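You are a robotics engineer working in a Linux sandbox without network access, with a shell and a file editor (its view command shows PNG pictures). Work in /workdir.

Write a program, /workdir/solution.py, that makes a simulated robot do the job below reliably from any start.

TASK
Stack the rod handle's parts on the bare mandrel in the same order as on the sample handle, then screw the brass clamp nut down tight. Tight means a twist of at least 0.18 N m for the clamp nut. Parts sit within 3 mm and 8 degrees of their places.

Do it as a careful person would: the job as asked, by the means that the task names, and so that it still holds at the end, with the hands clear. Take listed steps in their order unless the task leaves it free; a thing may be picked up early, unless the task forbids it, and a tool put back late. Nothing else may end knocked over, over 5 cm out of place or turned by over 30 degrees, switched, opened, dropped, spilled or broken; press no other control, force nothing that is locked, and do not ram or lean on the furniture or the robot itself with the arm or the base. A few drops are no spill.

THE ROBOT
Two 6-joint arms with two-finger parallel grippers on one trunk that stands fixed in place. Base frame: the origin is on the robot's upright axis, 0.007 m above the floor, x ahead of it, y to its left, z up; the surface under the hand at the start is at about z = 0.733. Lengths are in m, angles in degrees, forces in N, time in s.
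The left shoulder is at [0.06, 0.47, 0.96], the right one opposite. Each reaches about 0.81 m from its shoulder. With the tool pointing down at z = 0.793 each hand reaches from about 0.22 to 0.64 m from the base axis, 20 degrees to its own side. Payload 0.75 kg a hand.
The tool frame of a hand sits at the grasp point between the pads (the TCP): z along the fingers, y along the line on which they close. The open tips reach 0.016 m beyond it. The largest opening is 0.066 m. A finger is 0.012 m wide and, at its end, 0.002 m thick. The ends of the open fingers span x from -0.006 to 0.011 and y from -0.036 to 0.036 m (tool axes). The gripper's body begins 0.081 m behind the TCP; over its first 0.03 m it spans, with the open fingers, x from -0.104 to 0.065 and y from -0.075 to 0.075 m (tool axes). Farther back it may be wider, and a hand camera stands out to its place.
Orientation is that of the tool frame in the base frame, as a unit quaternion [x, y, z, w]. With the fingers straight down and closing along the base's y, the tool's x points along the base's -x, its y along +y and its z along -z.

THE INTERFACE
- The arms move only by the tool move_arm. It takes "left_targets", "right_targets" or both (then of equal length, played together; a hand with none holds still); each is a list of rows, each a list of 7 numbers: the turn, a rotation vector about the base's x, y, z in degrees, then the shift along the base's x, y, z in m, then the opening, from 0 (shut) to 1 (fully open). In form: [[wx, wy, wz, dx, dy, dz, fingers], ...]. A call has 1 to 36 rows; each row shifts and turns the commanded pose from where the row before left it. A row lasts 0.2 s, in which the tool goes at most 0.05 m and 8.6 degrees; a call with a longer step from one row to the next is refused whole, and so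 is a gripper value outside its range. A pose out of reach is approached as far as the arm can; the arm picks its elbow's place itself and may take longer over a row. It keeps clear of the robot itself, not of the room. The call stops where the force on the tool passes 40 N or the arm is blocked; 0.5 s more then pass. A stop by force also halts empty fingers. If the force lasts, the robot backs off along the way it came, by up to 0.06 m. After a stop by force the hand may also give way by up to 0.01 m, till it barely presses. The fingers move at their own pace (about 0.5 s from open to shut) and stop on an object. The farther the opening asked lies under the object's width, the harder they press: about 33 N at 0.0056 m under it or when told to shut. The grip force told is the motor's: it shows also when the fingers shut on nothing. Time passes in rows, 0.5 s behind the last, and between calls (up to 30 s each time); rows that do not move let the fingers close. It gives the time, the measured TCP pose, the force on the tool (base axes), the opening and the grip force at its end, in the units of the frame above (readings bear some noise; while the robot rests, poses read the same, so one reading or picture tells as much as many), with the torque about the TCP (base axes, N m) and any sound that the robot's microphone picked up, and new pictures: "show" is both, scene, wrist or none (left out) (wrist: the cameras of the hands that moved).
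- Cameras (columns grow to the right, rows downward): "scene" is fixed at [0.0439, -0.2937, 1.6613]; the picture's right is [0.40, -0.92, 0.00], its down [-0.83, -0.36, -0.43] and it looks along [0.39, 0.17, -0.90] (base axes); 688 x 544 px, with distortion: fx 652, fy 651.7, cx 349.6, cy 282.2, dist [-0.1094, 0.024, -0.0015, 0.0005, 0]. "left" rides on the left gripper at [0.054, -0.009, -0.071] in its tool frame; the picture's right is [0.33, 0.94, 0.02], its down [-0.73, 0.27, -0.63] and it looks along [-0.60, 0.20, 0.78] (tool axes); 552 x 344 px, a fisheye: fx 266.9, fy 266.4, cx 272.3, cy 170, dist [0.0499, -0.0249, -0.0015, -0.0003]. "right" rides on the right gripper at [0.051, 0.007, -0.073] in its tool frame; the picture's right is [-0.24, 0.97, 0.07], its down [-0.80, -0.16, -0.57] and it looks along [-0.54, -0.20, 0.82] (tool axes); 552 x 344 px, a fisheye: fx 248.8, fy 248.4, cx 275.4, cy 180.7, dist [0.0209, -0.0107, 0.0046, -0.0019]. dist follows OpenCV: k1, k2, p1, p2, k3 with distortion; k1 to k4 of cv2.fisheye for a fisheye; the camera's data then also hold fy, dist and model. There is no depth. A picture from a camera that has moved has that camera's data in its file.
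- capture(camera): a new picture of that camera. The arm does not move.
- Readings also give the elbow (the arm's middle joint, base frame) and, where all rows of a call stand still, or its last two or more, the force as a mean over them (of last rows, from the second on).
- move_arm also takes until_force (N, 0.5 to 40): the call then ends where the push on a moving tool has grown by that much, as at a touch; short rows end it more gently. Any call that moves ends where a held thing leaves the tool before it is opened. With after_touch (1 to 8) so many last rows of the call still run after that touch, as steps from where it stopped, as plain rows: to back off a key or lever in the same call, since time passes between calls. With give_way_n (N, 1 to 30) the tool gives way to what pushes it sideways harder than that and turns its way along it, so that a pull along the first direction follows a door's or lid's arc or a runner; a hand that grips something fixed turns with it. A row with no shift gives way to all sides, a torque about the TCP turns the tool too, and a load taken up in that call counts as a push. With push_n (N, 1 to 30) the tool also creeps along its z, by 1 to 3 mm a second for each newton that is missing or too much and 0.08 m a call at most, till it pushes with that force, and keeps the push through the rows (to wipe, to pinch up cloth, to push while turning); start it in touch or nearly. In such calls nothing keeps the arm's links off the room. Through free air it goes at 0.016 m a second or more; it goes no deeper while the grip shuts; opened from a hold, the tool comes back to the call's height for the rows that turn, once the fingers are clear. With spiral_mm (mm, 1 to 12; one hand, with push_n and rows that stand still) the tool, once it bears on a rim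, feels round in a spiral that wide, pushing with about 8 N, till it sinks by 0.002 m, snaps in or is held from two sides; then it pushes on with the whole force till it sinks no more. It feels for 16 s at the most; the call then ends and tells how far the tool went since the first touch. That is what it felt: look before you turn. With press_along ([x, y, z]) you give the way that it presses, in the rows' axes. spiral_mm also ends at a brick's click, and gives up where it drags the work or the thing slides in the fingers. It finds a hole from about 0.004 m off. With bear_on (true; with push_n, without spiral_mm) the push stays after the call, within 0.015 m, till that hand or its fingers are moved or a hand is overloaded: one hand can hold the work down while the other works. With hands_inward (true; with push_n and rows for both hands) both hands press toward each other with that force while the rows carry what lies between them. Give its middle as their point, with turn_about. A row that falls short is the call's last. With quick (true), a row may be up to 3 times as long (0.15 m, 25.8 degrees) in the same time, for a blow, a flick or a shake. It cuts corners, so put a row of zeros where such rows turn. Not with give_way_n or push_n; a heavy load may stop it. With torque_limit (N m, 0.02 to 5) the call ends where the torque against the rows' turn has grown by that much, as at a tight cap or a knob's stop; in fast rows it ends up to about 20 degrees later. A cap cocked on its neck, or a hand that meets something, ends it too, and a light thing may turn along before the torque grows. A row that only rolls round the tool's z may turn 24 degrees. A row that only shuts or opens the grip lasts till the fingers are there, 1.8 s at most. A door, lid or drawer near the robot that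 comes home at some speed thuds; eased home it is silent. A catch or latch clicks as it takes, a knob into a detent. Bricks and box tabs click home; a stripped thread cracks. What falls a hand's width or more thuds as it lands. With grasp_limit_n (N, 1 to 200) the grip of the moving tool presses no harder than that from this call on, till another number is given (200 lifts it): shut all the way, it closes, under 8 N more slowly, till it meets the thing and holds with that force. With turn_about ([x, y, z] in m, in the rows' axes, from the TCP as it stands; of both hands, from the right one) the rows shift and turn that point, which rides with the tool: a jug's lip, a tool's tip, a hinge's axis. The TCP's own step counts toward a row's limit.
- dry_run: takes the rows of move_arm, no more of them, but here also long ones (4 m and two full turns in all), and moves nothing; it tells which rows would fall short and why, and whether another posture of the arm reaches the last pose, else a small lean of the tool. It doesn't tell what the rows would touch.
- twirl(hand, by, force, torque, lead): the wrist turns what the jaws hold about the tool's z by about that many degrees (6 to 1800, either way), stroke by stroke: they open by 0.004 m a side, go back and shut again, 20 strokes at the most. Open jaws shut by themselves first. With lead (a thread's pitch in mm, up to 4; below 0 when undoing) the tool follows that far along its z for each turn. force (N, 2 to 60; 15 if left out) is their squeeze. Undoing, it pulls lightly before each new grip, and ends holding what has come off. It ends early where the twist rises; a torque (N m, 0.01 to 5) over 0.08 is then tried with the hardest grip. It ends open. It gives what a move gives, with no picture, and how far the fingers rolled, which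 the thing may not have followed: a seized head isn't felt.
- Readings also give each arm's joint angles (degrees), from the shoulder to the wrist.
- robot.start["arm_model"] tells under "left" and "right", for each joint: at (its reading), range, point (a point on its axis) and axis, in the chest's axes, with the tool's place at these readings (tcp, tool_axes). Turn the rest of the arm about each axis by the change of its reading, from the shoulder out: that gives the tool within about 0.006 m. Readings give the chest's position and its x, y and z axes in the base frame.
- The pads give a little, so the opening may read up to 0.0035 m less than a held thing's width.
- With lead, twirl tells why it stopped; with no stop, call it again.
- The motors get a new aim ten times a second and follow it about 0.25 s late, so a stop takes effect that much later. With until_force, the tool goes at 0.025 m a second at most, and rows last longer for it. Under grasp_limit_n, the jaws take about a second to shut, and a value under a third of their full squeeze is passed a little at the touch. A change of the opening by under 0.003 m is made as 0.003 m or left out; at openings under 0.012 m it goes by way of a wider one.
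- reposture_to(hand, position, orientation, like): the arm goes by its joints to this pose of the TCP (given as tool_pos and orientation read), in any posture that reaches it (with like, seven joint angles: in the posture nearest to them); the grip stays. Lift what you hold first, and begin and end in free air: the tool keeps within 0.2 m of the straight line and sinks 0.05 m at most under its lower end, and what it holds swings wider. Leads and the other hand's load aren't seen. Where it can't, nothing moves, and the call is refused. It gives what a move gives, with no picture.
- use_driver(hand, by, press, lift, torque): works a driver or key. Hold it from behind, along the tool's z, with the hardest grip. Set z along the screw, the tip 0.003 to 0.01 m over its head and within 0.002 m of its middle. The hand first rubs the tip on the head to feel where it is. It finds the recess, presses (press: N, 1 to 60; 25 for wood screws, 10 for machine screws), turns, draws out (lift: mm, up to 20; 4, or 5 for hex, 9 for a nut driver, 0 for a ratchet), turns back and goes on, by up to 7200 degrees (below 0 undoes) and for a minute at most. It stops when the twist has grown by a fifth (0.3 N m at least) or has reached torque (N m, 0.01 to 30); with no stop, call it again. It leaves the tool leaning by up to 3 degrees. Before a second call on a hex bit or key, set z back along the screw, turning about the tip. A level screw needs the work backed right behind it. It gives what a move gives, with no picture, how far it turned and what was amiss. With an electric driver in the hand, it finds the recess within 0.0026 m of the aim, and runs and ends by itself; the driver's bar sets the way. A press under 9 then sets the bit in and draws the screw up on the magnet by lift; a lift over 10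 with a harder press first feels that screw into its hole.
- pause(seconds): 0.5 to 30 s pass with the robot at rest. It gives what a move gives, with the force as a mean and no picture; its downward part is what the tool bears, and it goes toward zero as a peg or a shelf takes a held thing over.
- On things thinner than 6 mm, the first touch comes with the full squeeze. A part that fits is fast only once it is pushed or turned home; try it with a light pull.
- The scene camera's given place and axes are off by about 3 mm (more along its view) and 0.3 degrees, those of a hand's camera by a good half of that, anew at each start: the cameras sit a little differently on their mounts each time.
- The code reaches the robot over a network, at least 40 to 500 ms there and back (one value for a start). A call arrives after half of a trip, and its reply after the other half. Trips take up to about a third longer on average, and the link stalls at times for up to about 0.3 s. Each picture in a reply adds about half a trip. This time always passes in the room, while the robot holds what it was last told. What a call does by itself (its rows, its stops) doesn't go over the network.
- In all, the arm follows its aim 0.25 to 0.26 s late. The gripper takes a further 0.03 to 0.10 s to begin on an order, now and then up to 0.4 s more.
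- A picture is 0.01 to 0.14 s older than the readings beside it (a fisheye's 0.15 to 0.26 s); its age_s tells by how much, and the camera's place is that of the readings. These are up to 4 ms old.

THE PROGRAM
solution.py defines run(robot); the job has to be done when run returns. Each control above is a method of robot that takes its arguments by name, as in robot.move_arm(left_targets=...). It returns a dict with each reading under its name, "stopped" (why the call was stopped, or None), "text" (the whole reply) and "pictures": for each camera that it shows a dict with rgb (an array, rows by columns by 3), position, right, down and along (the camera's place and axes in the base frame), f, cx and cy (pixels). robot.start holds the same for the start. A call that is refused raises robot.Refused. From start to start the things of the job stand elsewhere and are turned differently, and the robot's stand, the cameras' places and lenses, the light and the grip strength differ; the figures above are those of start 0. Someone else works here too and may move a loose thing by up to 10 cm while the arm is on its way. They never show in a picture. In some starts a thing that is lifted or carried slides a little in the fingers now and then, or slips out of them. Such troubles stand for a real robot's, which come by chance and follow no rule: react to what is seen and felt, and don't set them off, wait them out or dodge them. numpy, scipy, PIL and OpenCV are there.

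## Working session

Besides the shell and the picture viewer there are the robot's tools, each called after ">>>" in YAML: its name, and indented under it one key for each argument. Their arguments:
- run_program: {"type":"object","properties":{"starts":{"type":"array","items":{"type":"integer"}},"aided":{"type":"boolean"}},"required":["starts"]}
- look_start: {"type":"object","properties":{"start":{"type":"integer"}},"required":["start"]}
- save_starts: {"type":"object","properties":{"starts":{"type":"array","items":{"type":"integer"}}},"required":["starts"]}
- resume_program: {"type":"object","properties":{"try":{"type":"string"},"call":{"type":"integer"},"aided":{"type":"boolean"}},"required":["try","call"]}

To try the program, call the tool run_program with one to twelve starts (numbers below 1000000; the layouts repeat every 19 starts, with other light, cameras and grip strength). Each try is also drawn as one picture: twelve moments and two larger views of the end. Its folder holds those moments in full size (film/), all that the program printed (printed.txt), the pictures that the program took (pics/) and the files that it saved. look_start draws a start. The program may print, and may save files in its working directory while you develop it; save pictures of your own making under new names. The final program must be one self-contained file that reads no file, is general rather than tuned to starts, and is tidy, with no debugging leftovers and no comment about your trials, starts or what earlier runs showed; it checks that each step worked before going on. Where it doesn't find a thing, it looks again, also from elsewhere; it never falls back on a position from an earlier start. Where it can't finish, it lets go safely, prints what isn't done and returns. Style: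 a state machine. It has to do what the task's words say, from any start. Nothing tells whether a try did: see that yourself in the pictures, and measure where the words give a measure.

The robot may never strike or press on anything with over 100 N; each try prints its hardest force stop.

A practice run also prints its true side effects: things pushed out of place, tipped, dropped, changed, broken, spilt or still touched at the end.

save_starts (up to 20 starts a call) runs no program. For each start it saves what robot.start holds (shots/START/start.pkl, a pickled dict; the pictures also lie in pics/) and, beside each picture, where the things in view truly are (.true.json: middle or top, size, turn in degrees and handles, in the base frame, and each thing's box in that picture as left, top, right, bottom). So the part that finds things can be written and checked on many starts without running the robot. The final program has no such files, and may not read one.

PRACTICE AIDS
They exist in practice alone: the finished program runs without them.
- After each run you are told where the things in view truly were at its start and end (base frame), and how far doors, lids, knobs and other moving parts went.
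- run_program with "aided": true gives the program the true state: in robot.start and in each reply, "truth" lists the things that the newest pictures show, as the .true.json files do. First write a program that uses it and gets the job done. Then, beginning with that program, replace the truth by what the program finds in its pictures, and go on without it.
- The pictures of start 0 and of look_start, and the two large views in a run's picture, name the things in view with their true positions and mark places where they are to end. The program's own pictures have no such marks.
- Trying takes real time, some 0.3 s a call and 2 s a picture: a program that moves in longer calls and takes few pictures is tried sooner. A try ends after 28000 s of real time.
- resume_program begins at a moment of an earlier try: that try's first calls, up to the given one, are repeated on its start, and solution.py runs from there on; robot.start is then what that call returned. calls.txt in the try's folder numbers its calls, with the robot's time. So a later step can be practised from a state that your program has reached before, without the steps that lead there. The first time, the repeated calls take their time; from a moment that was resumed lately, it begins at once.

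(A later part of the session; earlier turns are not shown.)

```bash
cd /workdir && sed -n 420,700p src/40_job*
```

```text
        merit, gap, *self.grasp_way, arm, self.chosen = max(options, key=lambda option: option[0] - 0.1 * (option[1] < least))
        note(self.kind, arm.side, self.chosen[:2] * 1000, np.round(self.grasp_way), round((merit + 0.5) % 1 - 0.5, 3), round(gap, 3))
        if merit < -0.5 or gap < least:
            self.misses.append((self.kind, self.chosen))
            raise Setback(f"the {self.kind} cannot be reached safely")
        self.take_turn(arm, self.opening)

    def to_foot(self, axis):
        """The way from the table under the wanted part to its foot, when it rests with this axis."""
        height, radius = self.size(self.kind)
        return (height / 2 if abs(axis[2]) > 0.7 else radius) * UP - height / 2 * axis

    def find_fallen(self, arm, near, reach, axes):
        """Look for the wanted part resting with about one of these axes, and note its axis. Returns the view and its place."""
        view, edges = self.look(arm, near)
        shifts, fits = grid(np.zeros(3), reach, 0.001), []
        poses = [(*edges.slide(self.kind, near + self.to_foot(axis), axis, shifts), axis) for axis in axes]
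        for _, foot, axis in sorted(poses, key=lambda pose: pose[0] + (abs(pose[2][2]) > 0.99))[-8:]:
            foot, lean, agree = edges.fit(self.kind, *edges.follow(self.kind, foot, axis, 0.003)[:2], lean=0.1)
            merit = agree + edges.score(self.kind, foot, lean, np.zeros((1, 3)))[0] + 0.05 * (axis is UP)
            fits.append((merit, agree, foot - self.to_foot(lean), axis if abs(axis[2]) > 0.99 else unit(at_height(lean, 0.0))))
        _, agree, place, axis = max(fits, key=first)
        note("   lies", (place - arm.pos) * 1000, round((place[2] - self.table) * 1000), axis * 100, round(agree, 2), np.round([fit[0] for fit in fits], 2).tolist())
        clear = view.share("table", place + circle(24) * np.hypot(*self.size(self.kind)) * 1.3)
        note("   clear", round(clear, 2))
        if not self.convincing(agree - 0.1) or clear < 0.4 or abs(place[2] - self.table) > 0.03:
            raise self.missed()
        self.axis = axis
        return view, place

    def go_over_part(self):
        """Come down to look at the wanted part, standing back from it as far as the camera needs and the room allows."""
        arm, way = self.hand, self.grasp_way
        over = self.target + max(0.12 * np.cos(np.radians(way[1])) ** 2, 0.08) * UP
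        places = np.linspace(over, over - arm.stand_back(over, way, self.target) * towards(way[0]), 8)
        gaps = self.room.safety(arm.side, places, attitude(*way), arm.opening, self.target)[0]
        arm.travel(places[np.logical_and.accumulate(gaps >= min(gaps[0], 0.012))][-1], way, self.ceiling, look=True)

    def close_in(self, point, height):
        """Come down to `height` over this point of the table and look, unless it is another place, with no room."""
        arm = self.hand
        gap = self.room.safety(arm.side, at_height(point, self.table + height), attitude(*arm.way), arm.opening, self.chosen)[0]
        note("   close in", round(apart(point, self.chosen), 3), round(gap, 3))
        if apart(point, self.chosen) > 0.03 and gap < -0.004:
            raise self.missed()
        arm.go(point + height * UP, look=True)

    def examine(self):
        """See whether a part that may have fallen over stands, lies on its side or is upside down."""
        axes = [UP, *circle(24)] + [-UP] * (self.kind in SHINY)
        self.go_over_part()
        place = self.find_fallen(self.hand, self.target, 0.035, axes)[1]
        self.close_in(place, self.size(self.kind)[0] + 0.04)
        place = self.find_fallen(self.hand, place, 0.016, axes)[1]
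        self.target = at_height(place, self.table)
        return self.approach if self.axis is UP else self.choose_righting

    def choose_righting(self):
        """Decide how to take the fallen part, so that it can be stood up again. A plain part may stand on either end.

        One that lies against something is first carried off by its ends.
        """
        options = []
        for arm, (rank, (sign, tilt)), end in product(self.arms.values(), enumerate(RIGHTING), (1,) if self.kind in SHINY else (1, -1)):
            merit, *rest = self.room.grasp(arm.side, self.target, self.opening_for(False), [tilt], tried=self.tried, along=end * sign * self.axis)
            options.append((merit - 0.007 * rank, *rest, arm, self.chosen))
        for arm, sign in product(self.arms.values(), (1, -1) if abs(self.axis[2]) < 0.7 else ()):
            merit, *rest = self.room.grasp(arm.side, self.target, self.opening_for(True), TILTS, tried=self.tried, along=sign * np.cross(UP, self.axis))
            options.append((merit - 0.035, *rest, arm, self.chosen))
        self.take_best(options)
        return self.approach

    def grasp_point(self, arm, place):
        """Where the fingertips go so that the fingers lie across the part's middle."""
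        middle = self.to_foot(self.axis) + self.size(self.kind)[0] / 2 * self.axis
        return place + rot(2, np.radians(arm.way[0])) @ [min(middle[2], 0.02) * np.tan(np.radians(arm.way[1])), -arm.middle, 0]

    def missed(self):
        self.misses.append((self.kind, self.chosen))
        return Setback(f"the {self.kind} is not where it was")

    def convincing(self, agree):
        """Whether this share of fitting edges is enough for the wanted part."""
        return agree > (0.38 if self.kind in SHINY else 0.52)

    def mistaken(self, view, foot):
        """Whether another kind of part, at the distance at which it looks as wide, explains the picture clearly better."""
        z, r = outline(self.kind, self.scale)
        sight, merit = (foot + z[-1] * UP - view.pos) / (r[-1] + r.max()), {}
        for kind in LOOSE:
            z, r = outline(kind, self.scale)
            foot = view.pos + sight * (r[-1] + r.max()) - z[-1] * UP
            merit[kind] = view.likeness(kind, foot[None], self.scale)[0] * np.exp(-((foot[2] - self.table) / 0.025) ** 2)
        note("      kinds", {k[:4]: round(float(v), 2) for k, v in merit.items() if v > 0.2})
        return max(merit.values()) > max(merit[self.kind], 0.15) + 0.22

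    def identify(self, arm, near, reach, rise):
        """Look for the wanted part near `near` and within `rise` of the table. Returns the view, its place and the seeming vertical."""
        if self.axis is not UP:
            return *self.find_fallen(arm, near, reach, rot(2, np.radians([-15, 0, 15])) @ self.axis), UP
        view, edges = self.look(arm, near)
        found = view.search(self.kind, grid(near, reach, 0.002), self.scale, 0.1)
        for _, foot in sorted(found, key=lambda f: apart(f[1], near) - 0.05 * f[0]) + [(0, near)]:
            foot, axis, agree = edges.follow(self.kind, foot, UP, 0.008)
            like = view.likeness(self.kind, foot[None], self.scale)[0]
            note("   part", (foot - arm.pos) * 1000, "dz", round((foot[2] - self.table) * 1000), np.degrees(axis[:2]), round(agree, 2), round(like, 2))
            there = apart(view.sighted(foot, near[2]), near) < reach + 0.01 and abs(foot[2] - self.table) < rise
            if there and self.convincing(agree - 0.07) and agree + like > 0.8 and not self.mistaken(view, foot):
                return view, foot, axis
        raise self.missed()

    def approach(self):
        """Come down over the part in steps, looking at it from each."""
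        arm, height = self.hand, self.size(self.kind)[0]
        self.tried.append((self.target, self.grasp_way))
        self.go_over_part()
        far = self.identify(arm, self.target, 0.034, 0.027)
        before = arm.pos
        self.close_in(self.grasp_point(arm, far[1]), height + 0.025)
        view, foot, axis = self.identify(arm, far[1], 0.012, 0.017)
        moved = before - arm.pos
        upright = swing_onto(unit(moved), unit(moved + foot - far[0].sighted(far[1], foot[2]))) @ UP
        self.target, = arm.relevel(view, unit(upright * moved[2] + 4 * axis * height), foot)
        goal = self.grasp_point(arm, self.target) + 0.012 * UP
        arm.go(goal, arm.posed(goal, arm.way), via=[at_height(goal, arm.pos[2] - 0.008)])
        return self.grasp

    def grasp(self):
        """Set the open fingertips on the table on both sides of the part, and close them."""
        arm, to_foot = self.hand, self.to_foot(self.axis)
        self.upset = True
        for attempt in range(5):
            if attempt:
                arm.settle(arm.pos[2] + 0.004)
                arm.sidle(0.85 * (self.grasp_point(arm, self.target) - arm.pos))
            touched = arm.sink(self.target[2] - 0.015)
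            view, table = arm.view(), arm.pos[2] - 0.006 * np.sin(np.radians(abs(arm.way[1])))
            foot, _, agree = Edges(view, self.scale).follow(self.kind, at_height(self.target, table) + to_foot, self.axis, 0.008)
            note("   touch", touched, round((table - self.target[2]) * 1000, 1), (foot - to_foot - self.target) * 1000, round(agree, 2))
            if not (touched and self.convincing(agree)) or np.ptp([foot[2] - to_foot[2], table, self.target[2]]) > 0.013:
                raise Setback(f"the fingers do not get round the {self.kind}")
            self.target = view.sighted(foot, table + to_foot[2]) - to_foot
            off = (self.grasp_point(arm, self.target) - arm.pos) @ rot(2, np.radians(arm.way[0]))
            note("      off", off * 1000, round(arm.push, 1))
            if abs(off[0]) < 0.0025 and abs(off[1]) < 0.004:
                break
        arm.grip(0.0, look=True, grasp_limit_n=15 if self.kind == "butt ring" else 60)
        axes = arm.level @ arm.axes
        self.held = (foot - arm.pos) @ axes, self.axis @ axes
        self.held[0][1] = arm.middle - self.endwise * self.held[1][1] * self.size(self.kind)[0] / 2
        if not self.find_held(arm):
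            arm.grip(self.opening)
            raise Setback(f"the {self.kind} was not caught")
        if self.axis is UP:
            foot = arm.view().sighted(arm.pos + axes @ self.held[0], arm.pos[2])
            self.seat = (foot - arm.pos) @ axes  # its foot, taken as level with the fingertips
            arm.middle = self.seat[1]
        self.tried, self.sightings = [], [sighting for sighting in self.sightings if apart(sighting[2], self.chosen) > 0.02]
        arm.lift(0.075, rest=0)
        return self.thread if self.axis is UP and arm is self.worker and 0 <= arm.way[1] - self.way[1] <= LEEWAY else self.put_down

    def find_held(self, arm):
        """Measure anew how the part sits between the fingers. Returns whether it is there."""
        z, r = outline(self.kind, self.scale)
        widths = z[-1] if self.endwise else 2 * (r.max() if self.axis is UP else r)
        if np.min(abs(arm.width + 0.002 - widths)) > 0.005:
            note("   width", arm.width)
            return False
        axes, edges = arm.level @ arm.axes, Edges(arm.view(), self.scale)
        foot, axis, agree = edges.follow(self.kind, arm.pos + axes @ self.held[0], axes @ self.held[1], 0.004)
        self.held = (foot - arm.pos) @ axes, axis @ axes
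        note("   held", self.held[0] * 1000, np.degrees(axis[:2]), round(agree, 2), arm.width)
        return self.convincing(agree)

    def off_centre(self):
        """How far the held part's axis lies from the middle of the pads."""
        return abs((self.seat + self.held[1] * min(self.size(self.kind)[0] / 2, 0.02))[0])

    def put_down(self):
        """Stand the held part, as upright as the hand can get it, on a free spot where it can be taken the way it needs to be."""
        arm, height = self.hand, self.size(self.kind)[0]
        tilt = arm.way[1] if self.endwise else np.degrees(np.arctan2(*-self.held[1][::2]))
        if self.kind not in SHINY:  # either end will do
            tilt = (tilt + 80) % 180 - 80
        taker, taker_tilt = (self.worker, self.way[1]) if abs(tilt) < 100 else (arm, -32)
        _, spot, way = self.room.free_spot(arm.side, taker.side, self.opening, np.clip(tilt, -32, 52), taker_tilt, 0.05 if self.axis is UP else 0.11)
        note("   put down", spot[:2] * 1000, np.round(way), round(tilt))
        arm.travel(spot + 0.06 * UP, way, self.ceiling)
        arm.go(spot + (0.02 if self.axis is UP else 0.045) * UP)
        if not arm.sink(min(spot[2], self.target[2]) - 0.03):
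            self.room.elbow_room[apart(self.room.cells, spot) < 0.08] = 0
            raise Setback(f"there is no table under the {self.kind}")
        arm.grip(self.opening)
        arm.lift(height + 0.02, rest=0)
        self.setbacks += self.moved
        self.moved, self.upset = True, self.axis is not UP
        self.misses = [miss for miss in self.misses if apart(miss[1], spot) > 0.045]
        return self.survey

    # ------------------------------------------------------------ threading a part on

    @property
    def sole(self):
        return np.median(self.soles[-7:] or 0.0)

    def carrying_pose(self):
        """The reading at which the held part stands plumb on the tip."""
        arm, axes = self.worker, attitude(*self.way)
        axes = swing_onto(axes @ self.held[1], UP) @ axes
        sight = axes @ (self.seat - arm.eye)
        return self.tip + self.stray - axes @ self.seat + sight * self.sole / sight[2], self.plumb.T @ axes

    def follow_held(self):
        """Allow for the part's having slid in the fingers. Returns how far it has."""
        before = self.held[0]
        if not self.find_held(self.worker):
            raise Setback(f"the {self.kind} has slipped")
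        slid = self.held[0] - before
        if np.linalg.norm(np.cross(slid, unit(before - self.worker.eye))) < 0.0007:
            return 0.0
        self.seat = self.seat + slid
        note("   SLID", slid * 1000)
        return np.linalg.norm(slid)

    def below_tip(self, height):
        """The way from the tip down the rod to this height over the table."""
        return self.rod * (height / self.rod[2] - 1)

    def follow_tip(self):
        """Allow for the stand's having moved. Unless its foot or the stack bears the old place out, the tip has to show clearly."""
        view, edges = self.look(self.worker, self.tip)
        foot = self.find_foot(view, edges, self.tip)
        guesses = [self.tip] + ([] if foot is None else [view.sighted(foot, self.table) + self.rod])
        for kind in self.stacked[-1:]:
            down = self.below_tip(self.stack_height(self.stacked[:-1]))
            score, top = edges.slide(kind, self.tip + down, UP, grid(np.zeros(3), 0.012, 0.0006))
            guesses += [top - down] * (score > 0.25)
        tips = np.array([self.fit_tip(edges, guess, 0.0015) for guess in guesses])
        near = apart(tips[:, None], np.array(guesses)) < 0.002
        clear = edges.score("tip", self.tip, UP, tips - self.tip) + 0.1 * near.sum(1) + 0.05 * near[:, 0]
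        note("   tip", (tips[clear.argmax()] - self.tip) * 1000 * (clear.max() > 0.5), ((np.array(guesses[1:] or guesses) - self.tip)[:, :2] * 1000).ravel(), foot is None, round(clear.max(), 2))
        if clear.max() > (0.5 if guesses[1:] else min(0.5, 0.15 + 0.65 * self.clarity)):
            self.tip = tips[clear.argmax()]
        elif all(apart(guess, self.tip) > 0.007 for guess in guesses[1:]):
            self.tip = None
            raise Setback("the stand is not where it was")

    def feel_for_tip(self, offset, depth):
        """Lower the held part at this offset from the tip. Returns whether it was stopped short of `depth`, and where."""
        arm, ahead = self.worker, rot(2, np.radians(self.way[0]))
        self.hover(*self.carrying_pose())
        self.follow_held()
        if (attitude(*self.grasp_way) @ self.held[1])[2] < np.cos(np.radians(9)) or self.off_centre() > 0.0065:
            raise Setback(f"the {self.kind} sits askew in the fingers")
        self.follow_tip()
        contact, axes = self.carrying_pose()
        goal = contact + ahead @ offset
        arm.go(goal + READY * UP, within_reach(arm.side, goal + READY * UP, axes))
        for _ in range(6):
            if self.soles and arm.pos[2] > goal[2] + 0.004 and arm.push < 6.5:
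                arm.go(at_height(goal + 0.2 * (arm.pos - goal), arm.pos[2] - 0.003), rest=1)
        stopped = arm.press(goal[2] - depth, 0.009)
        reached = (arm.pos - contact) @ ahead
        arm.shrug(0.007 * stopped, look=True)
        note("  ", "STOPPED" if stopped else "IN", reached * 1000, "drop", round(self.sole * 1000, 1))
        return stopped, reached

    def thread(self):
        """Get the rod into the held part's bore. The first part is set on the tip off its bore, to feel the height."""
        self.worker.level = self.plumb
        self.allowance.renew()
        depth = 0.012 if self.kind == NUT else min(0.006 + self.size(self.kind)[0] / 4, 0.014)
        for _ in range(10):
            stopped, reached = self.feel_for_tip(self.allowance.best(), depth) if self.soles else self.feel_for_tip([0, 0.005, 0], 0.014)
            axis = self.held[1]
            slid = self.follow_held()
            tipped = (self.held[1] - axis)[0]
            note("      tipped", round(np.degrees(tipped), 1))
            if self.soles:
                hit = reached[2] < -0.0045 and stopped == (self.kind == NUT) and slid < 0.003 and abs(tipped) < 0.12
                self.allowance.learn(reached, hit, tipped)
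```

```bash
cd /workdir && sed -n 700,900p src/40_job*; cat src/50_run.py; cat src/28_arm.py
```

```text
                self.allowance.learn(reached, hit, tipped)
                if hit:
                    return self.release
            if stopped and (not self.soles or (reached[2] > -0.0035 and abs(tipped) < 0.04)):
                self.soles.append(self.sole + reached[2])
        self.tip = None
        raise Setback(f"the {self.kind} does not go on")

    def hangs(self, foot):
        """Whether the part that was let go still has its foot here, well above the stack."""
        seen, _, agree = Edges(self.worker.view(), self.scale).follow(self.kind, foot, UP, 0.003)
        stack = self.tip[2] + self.stack_height(self.stacked) - MANDREL * self.scale
        note("   hangs", (seen - foot) * 1000, round((seen[2] - stack) * 1000), round(agree, 2))
        return self.kind != NUT and self.convincing(agree) and seen[2] > max(foot[2] - 0.012, stack + 0.015)

    def push_down(self, top):
        """Push on the top of a part that hangs on the rod, with a fingertip on each side of the rod."""
        arm, start = self.worker, top + self.stray + 0.008 * UP
        arm.go(start, within_reach(arm.side, start, self.plumb.T @ attitude(*self.way)))
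        arm.grip(0.014)
        arm.press(self.tip[2] - 0.014, 0.02)

    def release(self):
        """Let go of the part, and see that it slides down the rod."""
        arm, (height, radius) = self.worker, self.size(self.kind)
        foot = self.tip + (arm.pos - self.carrying_pose()[0]) * UP
        arm.grip(2 * radius + 0.012)
        for pushes in range(3):
            self.hover(*self.carrying_pose())
            if pushes == 2 or not self.hangs(foot):
                break
            self.push_down(foot + height * UP)
        if self.on_rod() < -0.4:
            raise Setback(f"the {self.kind} is not on the stack")
        return self.count_part

    def on_rod(self):
        """How much better the hand camera shows the wanted part on the rod than the top that it would hide."""
        view, stack = self.look(self.worker, self.tip)[0], self.stack_height(self.stacked)

        def shows(kind, top):
            return view.share(OUTLINES[kind][-1][2], self.tip + self.below_tip(top) + circle(12) * 0.009)

        old = shows(["stand", *self.stacked][-1], stack)
        new = max(shows(self.kind, foot + self.size(self.kind)[0]) for foot in np.linspace(stack, self.rod[2], 25))
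        note("   top", round(old, 2), round(new, 2))
        return new - old

    def look_for_slipped(self):
        """A part that has left the fingers over the mandrel may have slid onto it. Step back and see."""
        self.overlook(self.tip)
        return self.count_part if self.on_rod() > (-0.3 if self.kind == NUT else 0.1) else self.survey

    def count_part(self):
        self.stacked.append(self.kind)
        self.moved, self.upset, self.round = False, False, 0
        return self.survey

    # ------------------------------------------------------------ the nut

    def find_nut(self, *guesses):
        """Measure where the nut's foot is. Returns the middle of its rim in the tool frame."""
        arm = self.worker
        edges = Edges(arm.view(), self.scale)
        foot, _, agree = max((edges.follow(NUT, guess, UP, 0.012) for guess in (self.nut, *guesses)), key=itemgetter(2))
        note("   nut", (foot - self.tip) * 1000, (foot - arm.pos) * 1000, round(agree, 2))
        if agree < 0.4 or abs(foot[2] - self.nut[2]) > 0.018:
            raise Setback("the nut is not in sight")
        self.nut, self.tip = foot, at_height(foot, self.tip[2])
        return (foot + outline(NUT, self.scale)[0].mean() * UP - arm.pos) @ arm.level @ arm.axes

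    def reach_nut(self):
        """Bring the open fingers down round the nut. Seen from opposite sides, it shows where the wrist's axis is."""
        arm = self.worker
        self.take_turn(arm, NUT_OPENING)
        arm.level = self.plumb
        self.way, self.nut = self.posture(self.tip), self.tip - 0.012 * UP
        axes = self.plumb.T @ attitude(*self.way)
        self.hover(self.tip, axes)
        seen = self.look(arm, self.tip)[0].search(NUT, grid(self.nut, 0.05, 0.002), self.scale, 0.3)
        self.find_nut(*(foot for _, foot in seen[:1]))
        goal = self.tip + self.stray + 0.006 * UP
        arm.go(goal, within_reach(arm.side, goal, axes))
        arm.roll(90, look=True)
        seen = self.find_nut()
        arm.half_turn(-90, look=True)
        carried = self.held[0] + outline(NUT, self.scale)[0].mean() * self.held[1]
        self.hub = at_height((seen + self.find_nut()) / 2, carried[2] + 0.001)  # any deeper, the pads would hook under the rim
        note("hub", self.hub * 1000, arm.middle)
        arm.roll(0, look=True)
        off = arm.level @ arm.axes @ (self.find_nut() - self.hub)
        arm.go(arm.pos + off + 0.002 * UP)
        return self.tighten if self.seated else self.run_down

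    def centre(self):
        """Bring the wrist's axis onto the nut, and the pads level with its rim."""
        arm = self.worker
        for _ in range(5):
            axes, before = arm.level @ arm.axes, arm.pos
            off = self.find_nut() - self.hub
            note("centre", off * 1000, round(arm.push, 1))
            if np.hypot(*off[:2]) < 0.0013 and abs(off[2]) < 0.002:
                break
            if abs(off[1]) > 0.008:
                off[2] = 0.004  # the rim may hang on a pad, and comes off it when the hand sinks
            off = axes @ off
            arm.settle(before[2] + off[2])
            off = off + before - arm.pos
            arm.sidle(0.8 * (off - axes[:, 2] * off[2] / axes[2, 2]), look=True)

    def run_down(self):
        """Spin the nut down with a light grip, till it resists or sinks no farther."""
        arm, heights = self.worker, []
        reach = 400 / max(self.way[1], 4.5)  # a leaning hand can follow the nut only a short way
        recent = int(400 / reach)
        while len(heights) <= recent or heights[-1] < heights[-1 - recent] - 0.0006:
            arm.roll(-reach, look=True)
            self.centre()
            heights.append(self.nut[2])
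            self.nut_start = max(self.nut_start, self.nut[2])
            arm.grip(0.0, grasp_limit_n=7, rest=0)
            try:
                arm.roll(reach, 9, torque_limit=0.07 + 0.002 * self.way[1], rest=1)
            except Halted as stop:
                note("   ", stop)
                if "torque" not in str(stop):
                    raise
                break
            finally:
                arm.let_go(NUT_OPENING)
        self.seated = True
        return self.reach_nut

    def tighten(self):
        """Turn the nut on with a hard grip, till the twist stays well over what is asked, or has risen over it in two strokes."""
        arm, peaks = self.worker, [0.0]
        ample = 1.5 * TIGHT + 0.45 * np.sin(np.radians(self.way[1]))  # a leaning wrist also feels the stand's rocking
        for _ in range(4):
            arm.sidle(twist=-28, rest=0)
            arm.sidle(twist=4, look=True)
            self.centre()
            arm.grip(0.0, grasp_limit_n=60)
            arm.bear_down(6.5)
            twists = [0.0]
            while len(twists) < 17 and sum(twists[-3:]) < 3 * ample:
                arm.sidle(twist=3)
                twists.append(arm.twist)
            arm.let_go(NUT_OPENING)
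            arm.sidle(twist=27 - 3 * len(twists), rest=0)
            note("tighten", np.round(twists, 2).tolist(), round((self.nut[2] - self.tip[2]) * 1000, 1), loud=True)
            peaks = sorted([*peaks, max(twists)])
            if sum(twists[-3:]) >= 3 * ample or peaks[-2] > 1.35 * TIGHT or peaks[-1] < TIGHT / 2:
                break
        self.seated = self.tight = peaks[-1] > TIGHT and self.nut[2] < self.nut_start - 0.003
        if not self.tight:
            raise Setback("the nut is not down tight")
        print(f"The nut took a twist of {peaks[-1]:.2f} N m.")
        arm.lift(0.05, rest=0)
        return self.finish

    # ------------------------------------------------------------ setbacks and the end

    def recover(self):
        """Get the hand clear and empty; then begin again from a fresh look, unless too much has gone wrong."""
        arm = self.hand
        if NUT in self.stacked or not arm.holding:
            arm.let_go(max(arm.opening, 0.04))
        if arm.pos[2] < self.ceiling - 0.03:
            arm.lift(0.06, rest=0)
        if arm.holding:
            self.put_down()
            self.upset = True
        if self.setbacks >= PATIENCE or self.tight:
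            return self.finish
        over_tip = self.tip is not None and apart(arm.pos, self.tip) < 0.04
        return self.look_for_slipped if over_tip and self.upset and arm is self.worker and self.kind in LOOSE else self.survey

    def finish(self):
        for arm in self.arms.values():
            self.park(arm)

    def report(self):
        missing = Counter(STOCK + [NUT]) - Counter(self.stacked)
        if missing:
            print("Not done: still to be put on the mandrel:", ", ".join(missing.elements()))
        print("Done: the handle is stacked and the nut is tight." if self.tight else "Not done: the nut is not tight.")


def run(robot):
    job = Job(robot)
    state = job.survey
    while state and job.setbacks < PATIENCE + 4:
        try:
            state = state()
        except Exception as trouble:  # a failed step, a refused call or a picture that makes no sense
            print("Setback:", trouble)
            job.setbacks += 1
            state = job.recover
    job.report()


# ---------------------------------------------------------------- arms
# A hand's position is that of the point midway between its fingertips.

SHOULDER = {"left": np.array([0.06, 0.47, 0.96]), "right": np.array([0.06, -0.47, 0.96])}
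UPPER_ARM, FOREARM, HAND, ELBOW_SET = 0.30585, 0.3, 0.2157, np.radians(11.23)
TOOL_IN_WRIST = np.array([[0, 0, 1.0], [0, 1, 0], [-1, 0, 0]])
JOINT_PLAY = np.radians([0.28, 2.4, 0.8, 0.25, 0.4, 0.4])  # command travel that friction swallows
SAG = 0.006  # of a resting hand below its command
REACH = 0.596  # of the wrist from the shoulder, with the elbow still bent a little
WRIST_BEND = np.radians(118)
FINGERTIP = 0.016  # beyond the TCP
WIDEST = 0.066
VIEW_MARGIN = np.radians(10)  # between a thing that is looked at and the edge of the picture


def forward(side, q):
    """Hand position and tool axes for joint angles."""
    swing = rot(2, q[..., 0])
    upper = swing @ rot(1, q[..., 1] + ELBOW_SET)
    fore = swing @ rot(1, q[..., 1] + q[..., 2] - np.pi / 2)
    hand = fore @ rot(0, q[..., 3]) @ rot(1, q[..., 4]) @ rot(0, q[..., 5])
    pos = SHOULDER[side] + UPPER_ARM * upper[..., 2] + FOREARM * fore[..., 0] + HAND * hand[..., 0]
    return pos, hand @ TOOL_IN_WRIST


def inverse(side, pos, axes):
    """Elbow-up joint angles for hand poses."""
    wrist = pos - HAND * axes[..., 2] - SHOULDER[side]
    swing = np.arctan2(wrist[..., 1], wrist[..., 0])
    cos_bend = ((wrist**2).sum(-1) - UPPER_ARM**2 - FOREARM**2) / (2 * UPPER_ARM * FOREARM)
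    bend = np.arccos(np.clip(cos_bend, -1, 1))
    lean = np.arctan2(np.hypot(wrist[..., 0], wrist[..., 1]), wrist[..., 2])
    lean = lean - np.arctan2(FOREARM * np.sin(bend), UPPER_ARM + FOREARM * np.cos(bend))
    fore = rot(2, swing) @ rot(1, lean + bend - np.pi / 2)
    m = np.swapaxes(fore, -1, -2) @ axes @ TOOL_IN_WRIST.T
    return np.stack([swing, lean - ELBOW_SET, bend + ELBOW_SET,
                     np.arctan2(m[..., 1, 0], -m[..., 2, 0]),
                     np.arccos(np.clip(m[..., 0, 0], -1, 1)),
                     np.arctan2(m[..., 0, 1], m[..., 0, 2])], -1)


def stretch(side, pos, axes):
    """The wrist's distance from the shoulder."""
    return np.linalg.norm(pos - HAND * axes[..., 2] - SHOULDER[side], axis=-1)


def within_reach(side, pos, axes):
    """The tool axes, leaned outwards as far as it takes for the arm to reach `pos` and the wrist to bend."""
    out = pos - SHOULDER[side]
    far, pivot = np.linalg.norm(out), unit(np.cross(axes[:, 2], out))
    allowed = np.arccos(np.clip((far**2 + HAND**2 - REACH**2) / (2 * far * HAND), -1, 1))
    axes = turn(pivot * max(np.arccos(axes[:, 2] @ out / far) - allowed, 0)) @ axes
    while inverse(side, pos, axes)[4] > WRIST_BEND:
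        axes = turn(pivot * 0.005) @ axes
    return axes


def swung(side, pos, axes, rise):
    """A pose raised by turning the shoulder alone, which needs no more reach."""
    q = inverse(side, pos, axes)
    q[1] -= rise / apart(pos, SHOULDER[side])
    return forward(side, q)


def bearing(side, pos):
    return np.degrees(np.arctan2(*(pos - SHOULDER[side])[1::-1]))


class Setback(Exception):
    """A step did not work."""


class Halted(Setback):
    """The robot ended a move early."""


class Arm:
    """One arm: follows its commanded pose and allows for the friction in its joints."""

    def __init__(self, robot, side):
        self.robot, self.side = robot, side
        self.read(robot.start)
        self.aim, self.aim_axes = self.pos + FINGERTIP * (DOWN - self.axes)[:, 2] + SAG * UP, DOWN
        camera = View(robot.start["pictures"][side])
        brim = camera.data["cy"] / camera.data["fy"] - VIEW_MARGIN
        self.eye, self.inward = [camera.pos - self.pos, camera.axes @ [0, np.cos(brim), np.sin(brim)]] @ self.axes
        self.way = np.zeros(2)  # heading and tilt
        self.level = np.eye(3)  # turns directions as they are read into true ones
        self.middle = 0.0  # the tool y at which the camera sees the jaws meet
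        self.opening = WIDEST
        self.slack = np.zeros(6)
        self.lag, self.halted = None, False

    @property
    def holding(self):
        return self.opening == 0 and self.width > 0.004

    def read(self, reply):
        side = self.side
        self.reply = reply
        self.axes = Rotation.from_quat(reply[f"{side}_orientation"]).as_matrix()
        self.pos = np.array(reply[f"{side}_tool_pos"]) + FINGERTIP * self.axes[:, 2]
        self.width = reply[f"{side}_grip_width"]
        self.push = reply.get(f"{side}_mean force", reply[f"{side}_force"])[2]
        self.twist = -self.axes[:, 2] @ reply[f"{side}_moment"]
        mirror = np.array([-1, 1, 1, -1, 1, -1]) if side == "left" else 1
        self.q = np.radians(np.delete(reply[f"{side}_joint angles"], 2)) * mirror

    def view(self):
        return View(self.reply["pictures"][self.side]).swing(self.level, self.pos)

    def stand_back(self, pos, way, point):
        """How far the hand has to stand back from `pos` for its camera to have `point` well in view."""
        eye, inward = [self.eye, self.inward] @ attitude(*way).T
        return max((pos + eye - point) @ inward / (towards(way[0]) @ inward), 0)

    def relevel(self, view, upright, *points):
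        """Learn that what `view` shows as `upright` is plumb. Corrects the view and returns the corrected points."""
        rotation = swing_onto(upright, UP)
        self.level = rotation @ self.level
        view.swing(rotation, self.pos)
        return [self.pos + rotation @ (point - self.pos) for point in points]

    def posed(self, pos, way):
        """The axes to command at `pos` for a true heading and tilt."""
        return within_reach(self.side, pos, self.level.T @ attitude(*way))

    def trace(self, poses):
        """The commanded poses, one for each row, that lead through `poses`."""
        pos, axes, out = self.aim, self.aim_axes, []
        for goal, goal_axes, step in poses:
            spin = rotvec(goal_axes @ axes.T)
            n = int(max(1, np.ceil(np.linalg.norm(goal - pos) / step), np.ceil(np.degrees(np.linalg.norm(spin)) / 8)))
            out += [(pos + (goal - pos) * k / n, turn(spin * k / n) @ axes) for k in range(1, n + 1)]
            pos, axes = goal, goal_axes
        return out

    def foresee(self, rows):
        """Where the hand will come to rest after these rows, and the slack left in each joint."""
        aims = inverse(self.side, np.array([self.aim] + [r[0] for r in rows]),
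                       np.array([self.aim_axes] + [r[1] for r in rows]))
        slack = self.slack
        for change in np.diff(aims, axis=0):
            slack = np.clip(slack + change, -JOINT_PLAY / 2, JOINT_PLAY / 2)
        q = self.q + aims[-1] - aims[0] - (slack - self.slack)
        return self.pos + forward(self.side, q)[0] - forward(self.side, self.q)[0], slack

    def play(self, rows, look=False, rest=2, **options):
        """Send rows to the robot, followed by `rest` rows in which the arm settles."""
        self.slack = self.foresee(rows)[1]
        rows = rows + [rows[-1]] * rest
        while rows:
            batch, rows = rows[:36], rows[36:]
            targets = [np.r_[np.degrees(rotvec(axes @ last_axes.T)), pos - last - FINGERTIP * (axes - last_axes)[:, 2], self.opening / WIDEST].tolist()
                       for (last, last_axes), (pos, axes) in zip([(self.aim, self.aim_axes), *batch], batch)]
            shown = {"show": "wrist"} if look and not rows else {}
            self.read(self.robot.move_arm(**{f"{self.side}_targets": targets}, **shown, **options))
            self.aim, self.aim_axes = batch[-1]
            if self.reply["stopped"] or "out of reach" in self.reply["text"]:
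                self.aim, self.aim_axes, self.slack, self.halted = self.pos, self.axes, np.zeros(6), True
                self.way = way_of(self.level @ self.axes, bearing(self.side, self.pos))
                raise Halted(self.reply["stopped"] or "out of reach")

    def regain_aim(self):
        """In the parking place the joints always lag alike. That tells where the commanded pose is, if rows were left out."""
        if self.lag is not None:
            aim, axes = forward(self.side, self.q + self.slack + self.lag)
            note("   regain", self.halted, round(np.linalg.norm(aim - self.aim) * 1000, 1))
            if self.halted or np.linalg.norm(aim - self.aim) > 0.012:
                self.aim, self.aim_axes = aim, axes
        self.lag, self.halted = inverse(self.side, self.aim, self.aim_axes) - self.q - self.slack, False

    def go(self, goal, axes=None, via=(), **options):
        """Move so that the reading, not merely the command, ends at `goal` and `axes`."""
        axes = self.aim_axes if axes is None else axes @ self.axes.T @ self.aim_axes
        via = [(self.aim + point - self.pos, axes, 0.025) for point in via]
        aim = self.aim + goal - self.pos
        for _ in range(16):
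            rows = self.trace([*via, (aim, axes, 0.02)])
            miss = goal - self.foresee(rows)[0]
            if np.linalg.norm(miss) < 3e-5:
                break
            aim = aim + np.clip(0.8 * miss, -0.004, 0.004)
        self.play(rows, **options)

    def travel(self, goal, way, ceiling, then=(), **options):
        """Rise to `ceiling`, cross over while turning to `way`, and come down on `goal`."""
        start, end = at_height(self.aim, max(ceiling, self.aim[2])), at_height(goal, max(ceiling, goal[2]))
        corners = [np.append(self.aim, self.way), np.append(start, self.way), np.append(end, way), np.append(goal, way)]
        poses = []
        for a, b in zip(corners, corners[1:]):
            count = int(np.ceil(max(np.linalg.norm((b - a)[:3]) / 0.04, np.linalg.norm((b - a)[3:]) / 7)))
            poses += [(p[:3], self.posed(p[:3], p[3:]), 0.045) for p in np.linspace(a, b, count + 1)[1:]]
        self.way = np.array(way, float)
        self.play(self.trace([*poses, *then] or [(self.aim, self.aim_axes, 1)]), **options)

    def lift(self, height, **options):
        """Rise straight up. The shoulder takes up its play first, or the wrist would sweep the fingers sideways."""
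        play = (self.slack[1] + JOINT_PLAY[1] / 2) * apart(self.aim, SHOULDER[self.side])
        pos, axes = swung(self.side, self.aim, self.aim_axes, play)
        steps = [pos + z * UP for z in np.linspace(0, height, 4)]
        self.play(self.trace([(p, within_reach(self.side, p, axes), 0.03) for p in steps]), **options)

    def press(self, level, strain=0.03, step=0.002):
        """Feel the way straight down to `level`. Returns whether something stopped the hand."""
        lowest, free, lost = self.pos[2], min(self.push, 5), 0.0
        while self.pos[2] > level:
            self.play([swung(self.side, self.aim, self.aim_axes, -step) if lost else (self.aim - step * UP, self.aim_axes)], rest=1)
            lost = lost + step if self.pos[2] > lowest - 0.001 else 0.0
            if lost >= strain or self.push > max(free, 3) + (4 if lost else 8):
                return True
            if not lost:
                lowest, free = self.pos[2], min(self.push, free + 1)
        return False

    def shrug(self, rise, **options):
        self.play([swung(self.side, self.aim, self.aim_axes, rise)], **options)

    def sink(self, level, strain=0.03):
        """Like `press`, but ease off from what stops the hand, and take a picture."""
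        stopped = self.press(level, strain)
        self.shrug(0.007 * stopped, look=True)
        return stopped

    def roll(self, to, step=20, **options):
        """Turn the last joint alone, to `to` degrees."""
        angle = to - np.degrees(inverse(self.side, self.aim, self.aim_axes)[5])
        steps = np.linspace(0, np.radians(angle), int(abs(angle) // step) + 2)[1:]
        self.play([(self.aim, self.aim_axes @ rot(2, part)) for part in steps], **options)

    def half_turn(self, to, **options):
        """Roll half a turn. Where other joints stir with it, the commanded axis lies elsewhere than thought."""
        before = self.q
        self.roll(to, **options)
        tcp = self.aim - FINGERTIP * self.aim_axes[:, 2]
        leaned = self.aim_axes @ turn(1e-4 * np.eye(3))
        q = inverse(self.side, tcp + FINGERTIP * leaned[..., 2], leaned)
        lean = np.linalg.lstsq((q[:2] - q[2])[:, 2:5].T / 1e-4, (self.q - before)[2:5], rcond=None)[0]
        self.aim_axes = self.aim_axes @ turn([*lean / 2, 0])
        self.aim = tcp + FINGERTIP * self.aim_axes[:, 2]
        note("   sync", np.degrees(lean / 2), np.degrees(self.q - before)[:5])

    def sidle(self, shift=(0, 0), twist=0.0, **options):
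        """Shift the TCP sideways and turn it clockwise about the vertical, with shoulder and elbow at rest."""
        joints = [0, 3, 4, 5]
        pos, axes = forward(self.side, self.q + 1e-4 * np.eye(7, 6)[joints + [6]])
        tcp, spin = pos - FINGERTIP * axes[..., 2], rotvec(axes[:4] @ axes[4].T) @ self.level.T
        slopes = np.c_[(tcp[:4] - tcp[4])[:, :2], -spin[:, 2], spin @ at_height(self.pos - SHOULDER[self.side], 0.0)] / 1e-4
        change = np.linalg.solve(slopes.T, [*shift[:2], np.radians(twist), 0])
        play = (np.sign(change) * JOINT_PLAY[joints] / 2 - self.slack[joints]) * (abs(change) > JOINT_PLAY[joints] / 4)
        q = inverse(self.side, self.aim, self.aim_axes)
        q[joints] += change + 0.6 * play
        self.play(self.trace([(*forward(self.side, q), 0.005)]), **options)

    def settle(self, level):
        """Creep up or down till the hand is near this height."""
        for _ in range(22):
            if abs(level - self.pos[2]) < 0.0016:
                break
            self.shrug(0.003 * np.sign(level - self.pos[2]), rest=0)

    def stay(self, **options):
        self.play([(self.aim, self.aim_axes)], **options)

    def grip(self, opening, **options):
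        self.opening = float(opening)
        self.stay(**options)

    def bear_down(self, push):
        """Creep down till the hand feels this push from below."""
        for _ in range(12):
            if self.push < push:
                note("   bear", self.push)
                self.shrug(-0.003, rest=0)

    def let_go(self, opening):
        """Open the fingers once they no longer pull upwards."""
        if self.holding:
            self.bear_down(-2.5)
        self.grip(opening, rest=0)
```

```bash
cd /workdir && cat nn.sh; sh nn.sh 056_start126 55 150 | cut -c1-150 | head -90
```

```text
# usage: nn.sh run from to
awk -v a=$2 -v b=$3 '$1>=a&&$1<=b' runs/$1/notes.txt | grep -v -E "trail|Setback: the .* not where" | tr -s ' ' | sed "s/\[ /[/g; s/'//g; s/; the commanded.*//" | cut -c1-130
64 touch True -1.2 [-0.2 -1.3 -0.4] 0.93
64 off [1.5 -1. 0. ] 2.1
65 held [-1.1 0.6 0.4] [-0.8 3.4] 0.96 0.0268
67 held [-1.1 0.8 4.3] [-2.9 3.4] 0.92 0.0266
67 SLID [-0. 0.2 3.9]
67 tip [-1.4 0.9 -0. ] [0.7 0.6] False 0.62
74 STOPPED [-1.2 4.8 -1.2] drop 0.0
74 held [-1.1 0.6 4.1] [0.5 -0.6] 0.94 0.0266
74 tipped 0.1
75 held [-1.2 0.7 4.1] [-2.1 3. ] 0.94 0.0266
75 tip [0. -0. 0.] [2.8 0.5] False 0.47
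81 STOPPED [0.5 0.4 0.2] drop -1.2
81 held [-1.3 0.8 4.4] [-0.3 0. ] 0.92 0.0266
81 tipped 0.5
82 held [-1.5 0.6 4.1] [-1.2 2.3] 0.93 0.0266
82 tip [0. -0. -0.] [2.9 0.8] False 0.31
89 STOPPED [-0.8 0.3 0.1] drop -1.1
89 held [-1.3 0.8 4.3] [0.5 -0.3] 0.95 0.0266
89 tipped -0.3
90 held [-1.5 0.9 4.1] [-1.9 2.9] 0.92 0.0266
90 tip [0. -0. 0.] [2.3 0.9] False 0.49
97 STOPPED [-0.9 0.5 0.3] drop -1.0
97 held [-1.4 0.7 4.5] [0.8 -0.7] 0.96 0.0266
97 tipped -0.4
98 held [-1.3 1. 4.2] [-2.1 2.9] 0.94 0.0266
98 tip [-0. 0. -0.] [2.8 0.6] False 0.33
105 STOPPED [-0.2 0.2 0.1] drop -1.0
105 held [-1.5 0.6 4.3] [-0.1 -0.3] 0.92 0.0266
105 tipped 0.1
106 held [-1.1 0.5 4.3] [-1.1 2.5] 0.92 0.0266
106 tip [0. -0. -0.] [2.7 0.6] False 0.31
115 STOPPED [1.7 0.5 -1. ] drop -1.0
115 held [-1.5 0.6 4.4] [-0.4 0.1] 0.94 0.0266
115 tipped 0.1
116 held [-1.3 0.5 4.3] [-1.8 3. ] 0.92 0.0266
116 tip [-0.2 1. -0. ] [2.4 0.4] False 0.5
124 STOPPED [-0.8 0.2 0.1] drop -1.0
124 held [-1.2 0.6 3.9] [0.7 -0.4] 0.95 0.0266
124 tipped -0.4
125 held [-1.4 0.7 4.3] [-1.8 2.6] 0.92 0.0266
125 tip [0. -0. 0.] [1.8 1.1] False 0.25
133 STOPPED [-2.1 -0.9 0.2] drop -1.0
133 held [-1.5 0.8 4.1] [0.2 0.2] 0.94 0.0266
133 tipped -0.3
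134 held [-1.7 0.6 4.1] [-2.3 2.9] 0.93 0.0266
134 tip [0. -0. -0.] [3.2 -0.5] False 0.36
141 STOPPED [-3. 0.4 0.2] drop -0.9
141 held [-1.3 0.7 4. ] [0.1 0.2] 0.91 0.0266
141 tipped 0.5
142 held [-1.4 0.5 4.1] [-1.8 2.2] 0.94 0.0266
142 tip [0. -0. 0.] [3.2 -0.4] False 0.31
148 STOPPED [1.7 -1.5 3.1] drop -0.9
148 held [-1.4 0.6 7.5] [-0.1 -0.3] 0.84 0.0266
148 SLID [0. 0.1 3.4]
148 tipped 0.1
148 Setback: the butt ring does not go on
149 put down [402. 148.] [41. -6.] -6
```

```bash
cd /workdir && sh nn.sh 056_start122 55 190 | cut -c1-150 | grep -E "STOPPED|IN |tipped|tip|Setback|rehearse|again|SLID" | head -60
```

```text
82 Setback: the butt ring cannot be reached safely
105 tip [-1.1 0.5 -0. ] [-0.2 -0.3] False 0.82
112 STOPPED [1.5 5.6 0.2] drop 0.0
112 tipped 0.1
113 tip [-0. 0. 0.] [-0.2 0.7] False 0.49
122 STOPPED [-0.4 0.1 0.1] drop 0.2
122 tipped -1.0
123 tip [-0.7 1. -0. ] [1. -0.7] False 0.57
129 STOPPED [-0.2 0.8 0.2] drop 0.2
129 tipped -0.6
130 tip [0. -0. 0.] [1.7 -1.9] False 0.27
137 STOPPED [-0.9 -0.1 0.3] drop 0.3
137 tipped -0.4
138 tip [0. -0. 0.] [1.2 -1.5] False 0.32
146 STOPPED [-2.1 0.4 0.3] drop 0.3
146 tipped -0.4
147 tip [-0. 0. 0.] [1.7 -1.7] False 0.49
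153 STOPPED [-2.1 -0.1 0.4] drop 0.4
153 tipped -0.8
154 tip [0. -0. 0.] [1.9 -1.2] False 0.45
161 STOPPED [-4. -0.1 0.4] drop 0.5
161 tipped 0.3
162 tip [0. -0. 0.] [1.5 -1.5] False 0.41
170 STOPPED [0.7 -0.6 -0.4] drop 0.6
170 tipped -1.3
171 tip [0. -0. 0.] [1.6 -1.5] False 0.4
179 STOPPED [-2.5 -0.3 0.1] drop 0.6
179 tipped -0.3
180 tip [-0. 0. -0.] [1.9 -1.6] False 0.26
186 STOPPED [-4.6 0.7 0.5] drop 0.7
186 tipped -0.0
186 Setback: the butt ring does not go on
```

```bash
cd /workdir && cat show.py; cat logs.py; cat dev.py | head -80; sh nn.sh 056_start126 0 56 | head -30; sh nn.sh 056_start126 149 260 | grep -E "STOPPED|IN |tip|Setback|rehearse|again|SLID" | head -30
```

```text
import sys
from logs import *; from mont import mont
# show.py scale cols run:i,j,k ...
ims=[];lab=[]
for a in sys.argv[3:]:
    n,ix=a.split(':'); L=pickle.load(open(f'runs/{n}/log.pkl','rb'))
    for i in map(int,ix.split(',')):
        while not L[i][2].get('pictures'): i-=1
        p=list(L[i][2]['pictures'].values())[0]; ims.append(cv2.imdecode(p['rgb'],1)[...,::-1]); lab.append(f'{n[4:]} {i}')
mont(ims,int(sys.argv[2]),'v/a.png',float(sys.argv[1]),lab)
import pickle,glob
import cv2
def log(name):
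    L=pickle.load(open(glob.glob(f'runs/{name}/log.pkl')[0],'rb'))
    for n,k,o in L:
        for p in o.get('pictures',{}).values():
            if p['rgb'].ndim<3: p['rgb']=cv2.imdecode(p['rgb'],1)
    return L
def pics(L,cams=('left','right')):
    return [(i,c,p,o) for i,(n,k,o) in enumerate(L) if i for c,p in o.get('pictures',{}).items() if c in cams]
def truth(o):
    t=o['truth']; return t['things'] if isinstance(t,dict) else t
import numpy as np
from scipy.spatial.transform import Rotation as _R
def tipof(o,c): return np.array(o[c+'_tool_pos'])+0.016*_R.from_quat(o[c+'_orientation']).as_matrix()[:,2]
def nearest(o,c): return min((t for t in truth(o) if 'size' in t),key=lambda t:np.linalg.norm((t['centre']-tipof(o,c))[:2]))
def exact(name):
    """log with the lossless pictures"""
    import os
    L=pickle.load(open(f'runs/{name}/log.pkl','rb'))
    for c in ('scene','left','right'):
        fs=sorted(glob.glob(f'runs/{name}/pics/*_{c}.png'),key=lambda f:int(os.path.basename(f).split('_')[0]))
        ps=[o['pictures'][c] for n,k,o in L if c in o.get('pictures',{})]
        if len(fs)!=len(ps): print('count',c,len(fs),len(ps))
        for j,p in enumerate(ps): p['rgb']=np.ascontiguousarray(cv2.imread(fs[j])[...,::-1]) if j<len(fs) else cv2.imdecode(p['rgb'],1)
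    return L
import pickle, time
np.set_printoptions(precision=1,suppress=True,linewidth=200)
class Rec:
    def __init__(s,robot):
        s.r=robot; s.start=robot.start; s.Refused=robot.Refused; s.log=[('start',{},robot.start)]; s.last=robot.start
    def __getattr__(s,name):
        def f(**k):
            o=getattr(s.r,name)(**k); s.log.append((name,k,o)); s.last=o; return o
        return f
    def save(s):
        out=[]
        for n,k,o in s.log:
            o=dict(o); o['pictures']={c:{**p,'rgb':cv2.imencode('.jpg',np.asarray(p['rgb']),[cv2.IMWRITE_JPEG_QUALITY,97,cv2.IMWRITE_JPEG_SAMPLING_FACTOR,cv2.IMWRITE_JPEG_SAMPLING_FACTOR_444])[1]} for c,p in o.get('pictures',{}).items()}; out.append((n,k,o))
        pickle.dump(out,open('log.pkl','wb'))
def thing(o,name,k=0):
    t=o['truth']; t=t['things'] if isinstance(t,dict) else t
    return [x for x in t if x['name']==name][k]
def st(o,n='butt ring'):
    t=thing(o,n); m=thing(o,'mandrel stand')
    return f"   part {t['centre']} yaw {t['yaw']} tilt {t['tilt']} {t['foot_top_z']} stand {m['centre']} {m['yaw']} {m['tilt']}"
def extra(o): return [l for l in o['text'].split('\n') if not l.startswith(('left','right_','right joints','chest','time_s'))]
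def note(*a,loud=False):
    s=f"{len(R.log)-1} "+' '.join(map(str,a))
    with open('notes.txt','a') as f: f.write(s+'\n')
    if loud: import builtins; builtins.print(s)
ORDER=['butt ring','blue ring','long cork','burl ring','red ring','reel seat','blue ring','short cork','burl ring','winding check',NUT]
6 votes [2.5 2. 0. ] 0.52
6 tip [374.3 56.1 965. ] scale 0.95 table 0.7372 [0.2 -0.9 -0. ] [-53. 0.] [-1.1 0.9 2.8 -2.7 2.4 1.3 0.6 -0.3 2.2] 0.043
9 votes [-2. -1.5 0. ] 0.55
9 again [-2.3 -1.6 0.8]
12 rehearse [371.9 54.9 965.9] rod [-0.4 0.6 228.7] stray [-0.3 -0.6 -0. ] False 0.52
13 regain False 2.3
15 sample [530.9 159.4 737.2] 0.57 True
16 sample [528.3 158. 737.2] 0.62 True
17 regain False 2.4
18 butt ring right [436.6 -155.5] [-86. 10.] 0.01 0.028
19 part [-2.9 -0.7 -118.4] dz -3 [1.7 2.6] 0.99 0.95
19 kinds {butt: 0.94}
19 close in 0.007 0.044
20 part [0.6 -3.4 -38.3] dz -5 [1.4 2.4] 0.94 0.96
20 kinds {butt: 0.92}
31 touch True 0.6 [-0.3 -1.9 -1.3] 0.82
31 off [-1.1 -2.7 -1. ] 4.7
32 held [-0.1 -1.7 4. ] [-0. 1.] 0.78 0.027
33 put down [318. -32.] [102. 9.] 9
50 regain False 1.5
51 fallen [326. -36. 737.2] 0.56
51 butt ring left [325.1 -31.9] [-86. 0.] 0.02 0.031
52 part [3.8 -3.5 -120.3] dz -2 [-0.4 1.4] 1.0 0.95
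52 kinds {butt: 0.95, reel: 0.23}
52 close in 0.003 0.039
53 part [-1.1 -2.9 -40.4] dz -3 [-0.5 3. ] 1.0 0.97
53 kinds {butt: 0.95}
169 tip [373.5 57.5 966.8] scale 0.951 table 0.7376 [0.3 -0.8 -0. ] [-53. 0.] [-0.3 0.2 -0.2 -1.5 1.4 0.3 1.4 -1.6 0.3] 0.043
172 again [-1.3 -3.1 -0.9]
175 rehearse [371.9 54.3 965.9] rod [-0.2 0.2 228.4] stray [-0.5 0.2 -0. ] False 0.47
194 Setback: stopped in row 9 (left hand): the held thing left the tool
```

```bash
cd /workdir && python show.py 1 3 056_start126:10,67,75 056_start122:10,105,123 && sh nn.sh 056_start126 176 290 | grep -E "STOPPED|IN |tip|Setback|rehearse|again|SLID" | head -30;  sh nn.sh 056_start122 0 13; sh nn.sh 056_start122 187 330 | grep -E "STOPPED|IN |tip|Setback|rehearse|again|SLID" | head -30
```

```text
194 Setback: stopped in row 9 (left hand): the held thing left the tool
278 tip [-0.2 0.3 -0. ] [0.4 0.9] False 0.74
285 STOPPED [-0.6 5.7 -0.5] drop 0.0
285 tipped 0.1
286 tip [0.7 0.2 -0. ] [1.2 1.2] False 0.7
6 votes [-3. 5. 0.] 0.57
6 tip [393.6 70. 962.7] scale 0.92 table 0.7414 [0.7 0.3 0. ] [-50. 0.] [-1.5 2.4 5.9 -2.8 1.5 6.1 -1.1 2.7 5.7] 0.017
9 votes [-0.5 0.5 0. ] 0.57
9 again [-0.4 0.9 1.4]
12 rehearse [393.5 70.9 964.1] rod [0.1 0.8 222.7] stray [-0.7 0.1 -0. ] False 0.62
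13 regain False 1.6
211 tip [393.5 70.6 963.2] scale 0.917 table 0.742 [0.8 0.3 0. ] [-50. 0.] [-1.5 2. 5.2 -2.7 1.6 5.6 -1.1 2.6 5.4] 0.016
214 again [-0.1 0.4 0.7]
217 rehearse [393.4 70.7 963.9] rod [0.1 0.2 221.9] stray [-0.3 0. -0. ] False 0.59
237 tip [0.2 -0.1 0. ] [0.2 -0.3] False 0.92
248 STOPPED [1. 5.4 1.1] drop 0.0
248 tipped 0.7
249 tip [-0.2 0.2 -0. ] [-0.1 0.1] False 0.87
261 IN [-0.4 0.6 -9.3] drop 1.1
261 tipped 0.4
278 tip [0. 0.2 -0. ] [0.1 0.1 -0.6 -0.6] False 0.92
287 IN [-0.1 -0.5 -8.8] drop 1.1
287 tipped -0.9
```

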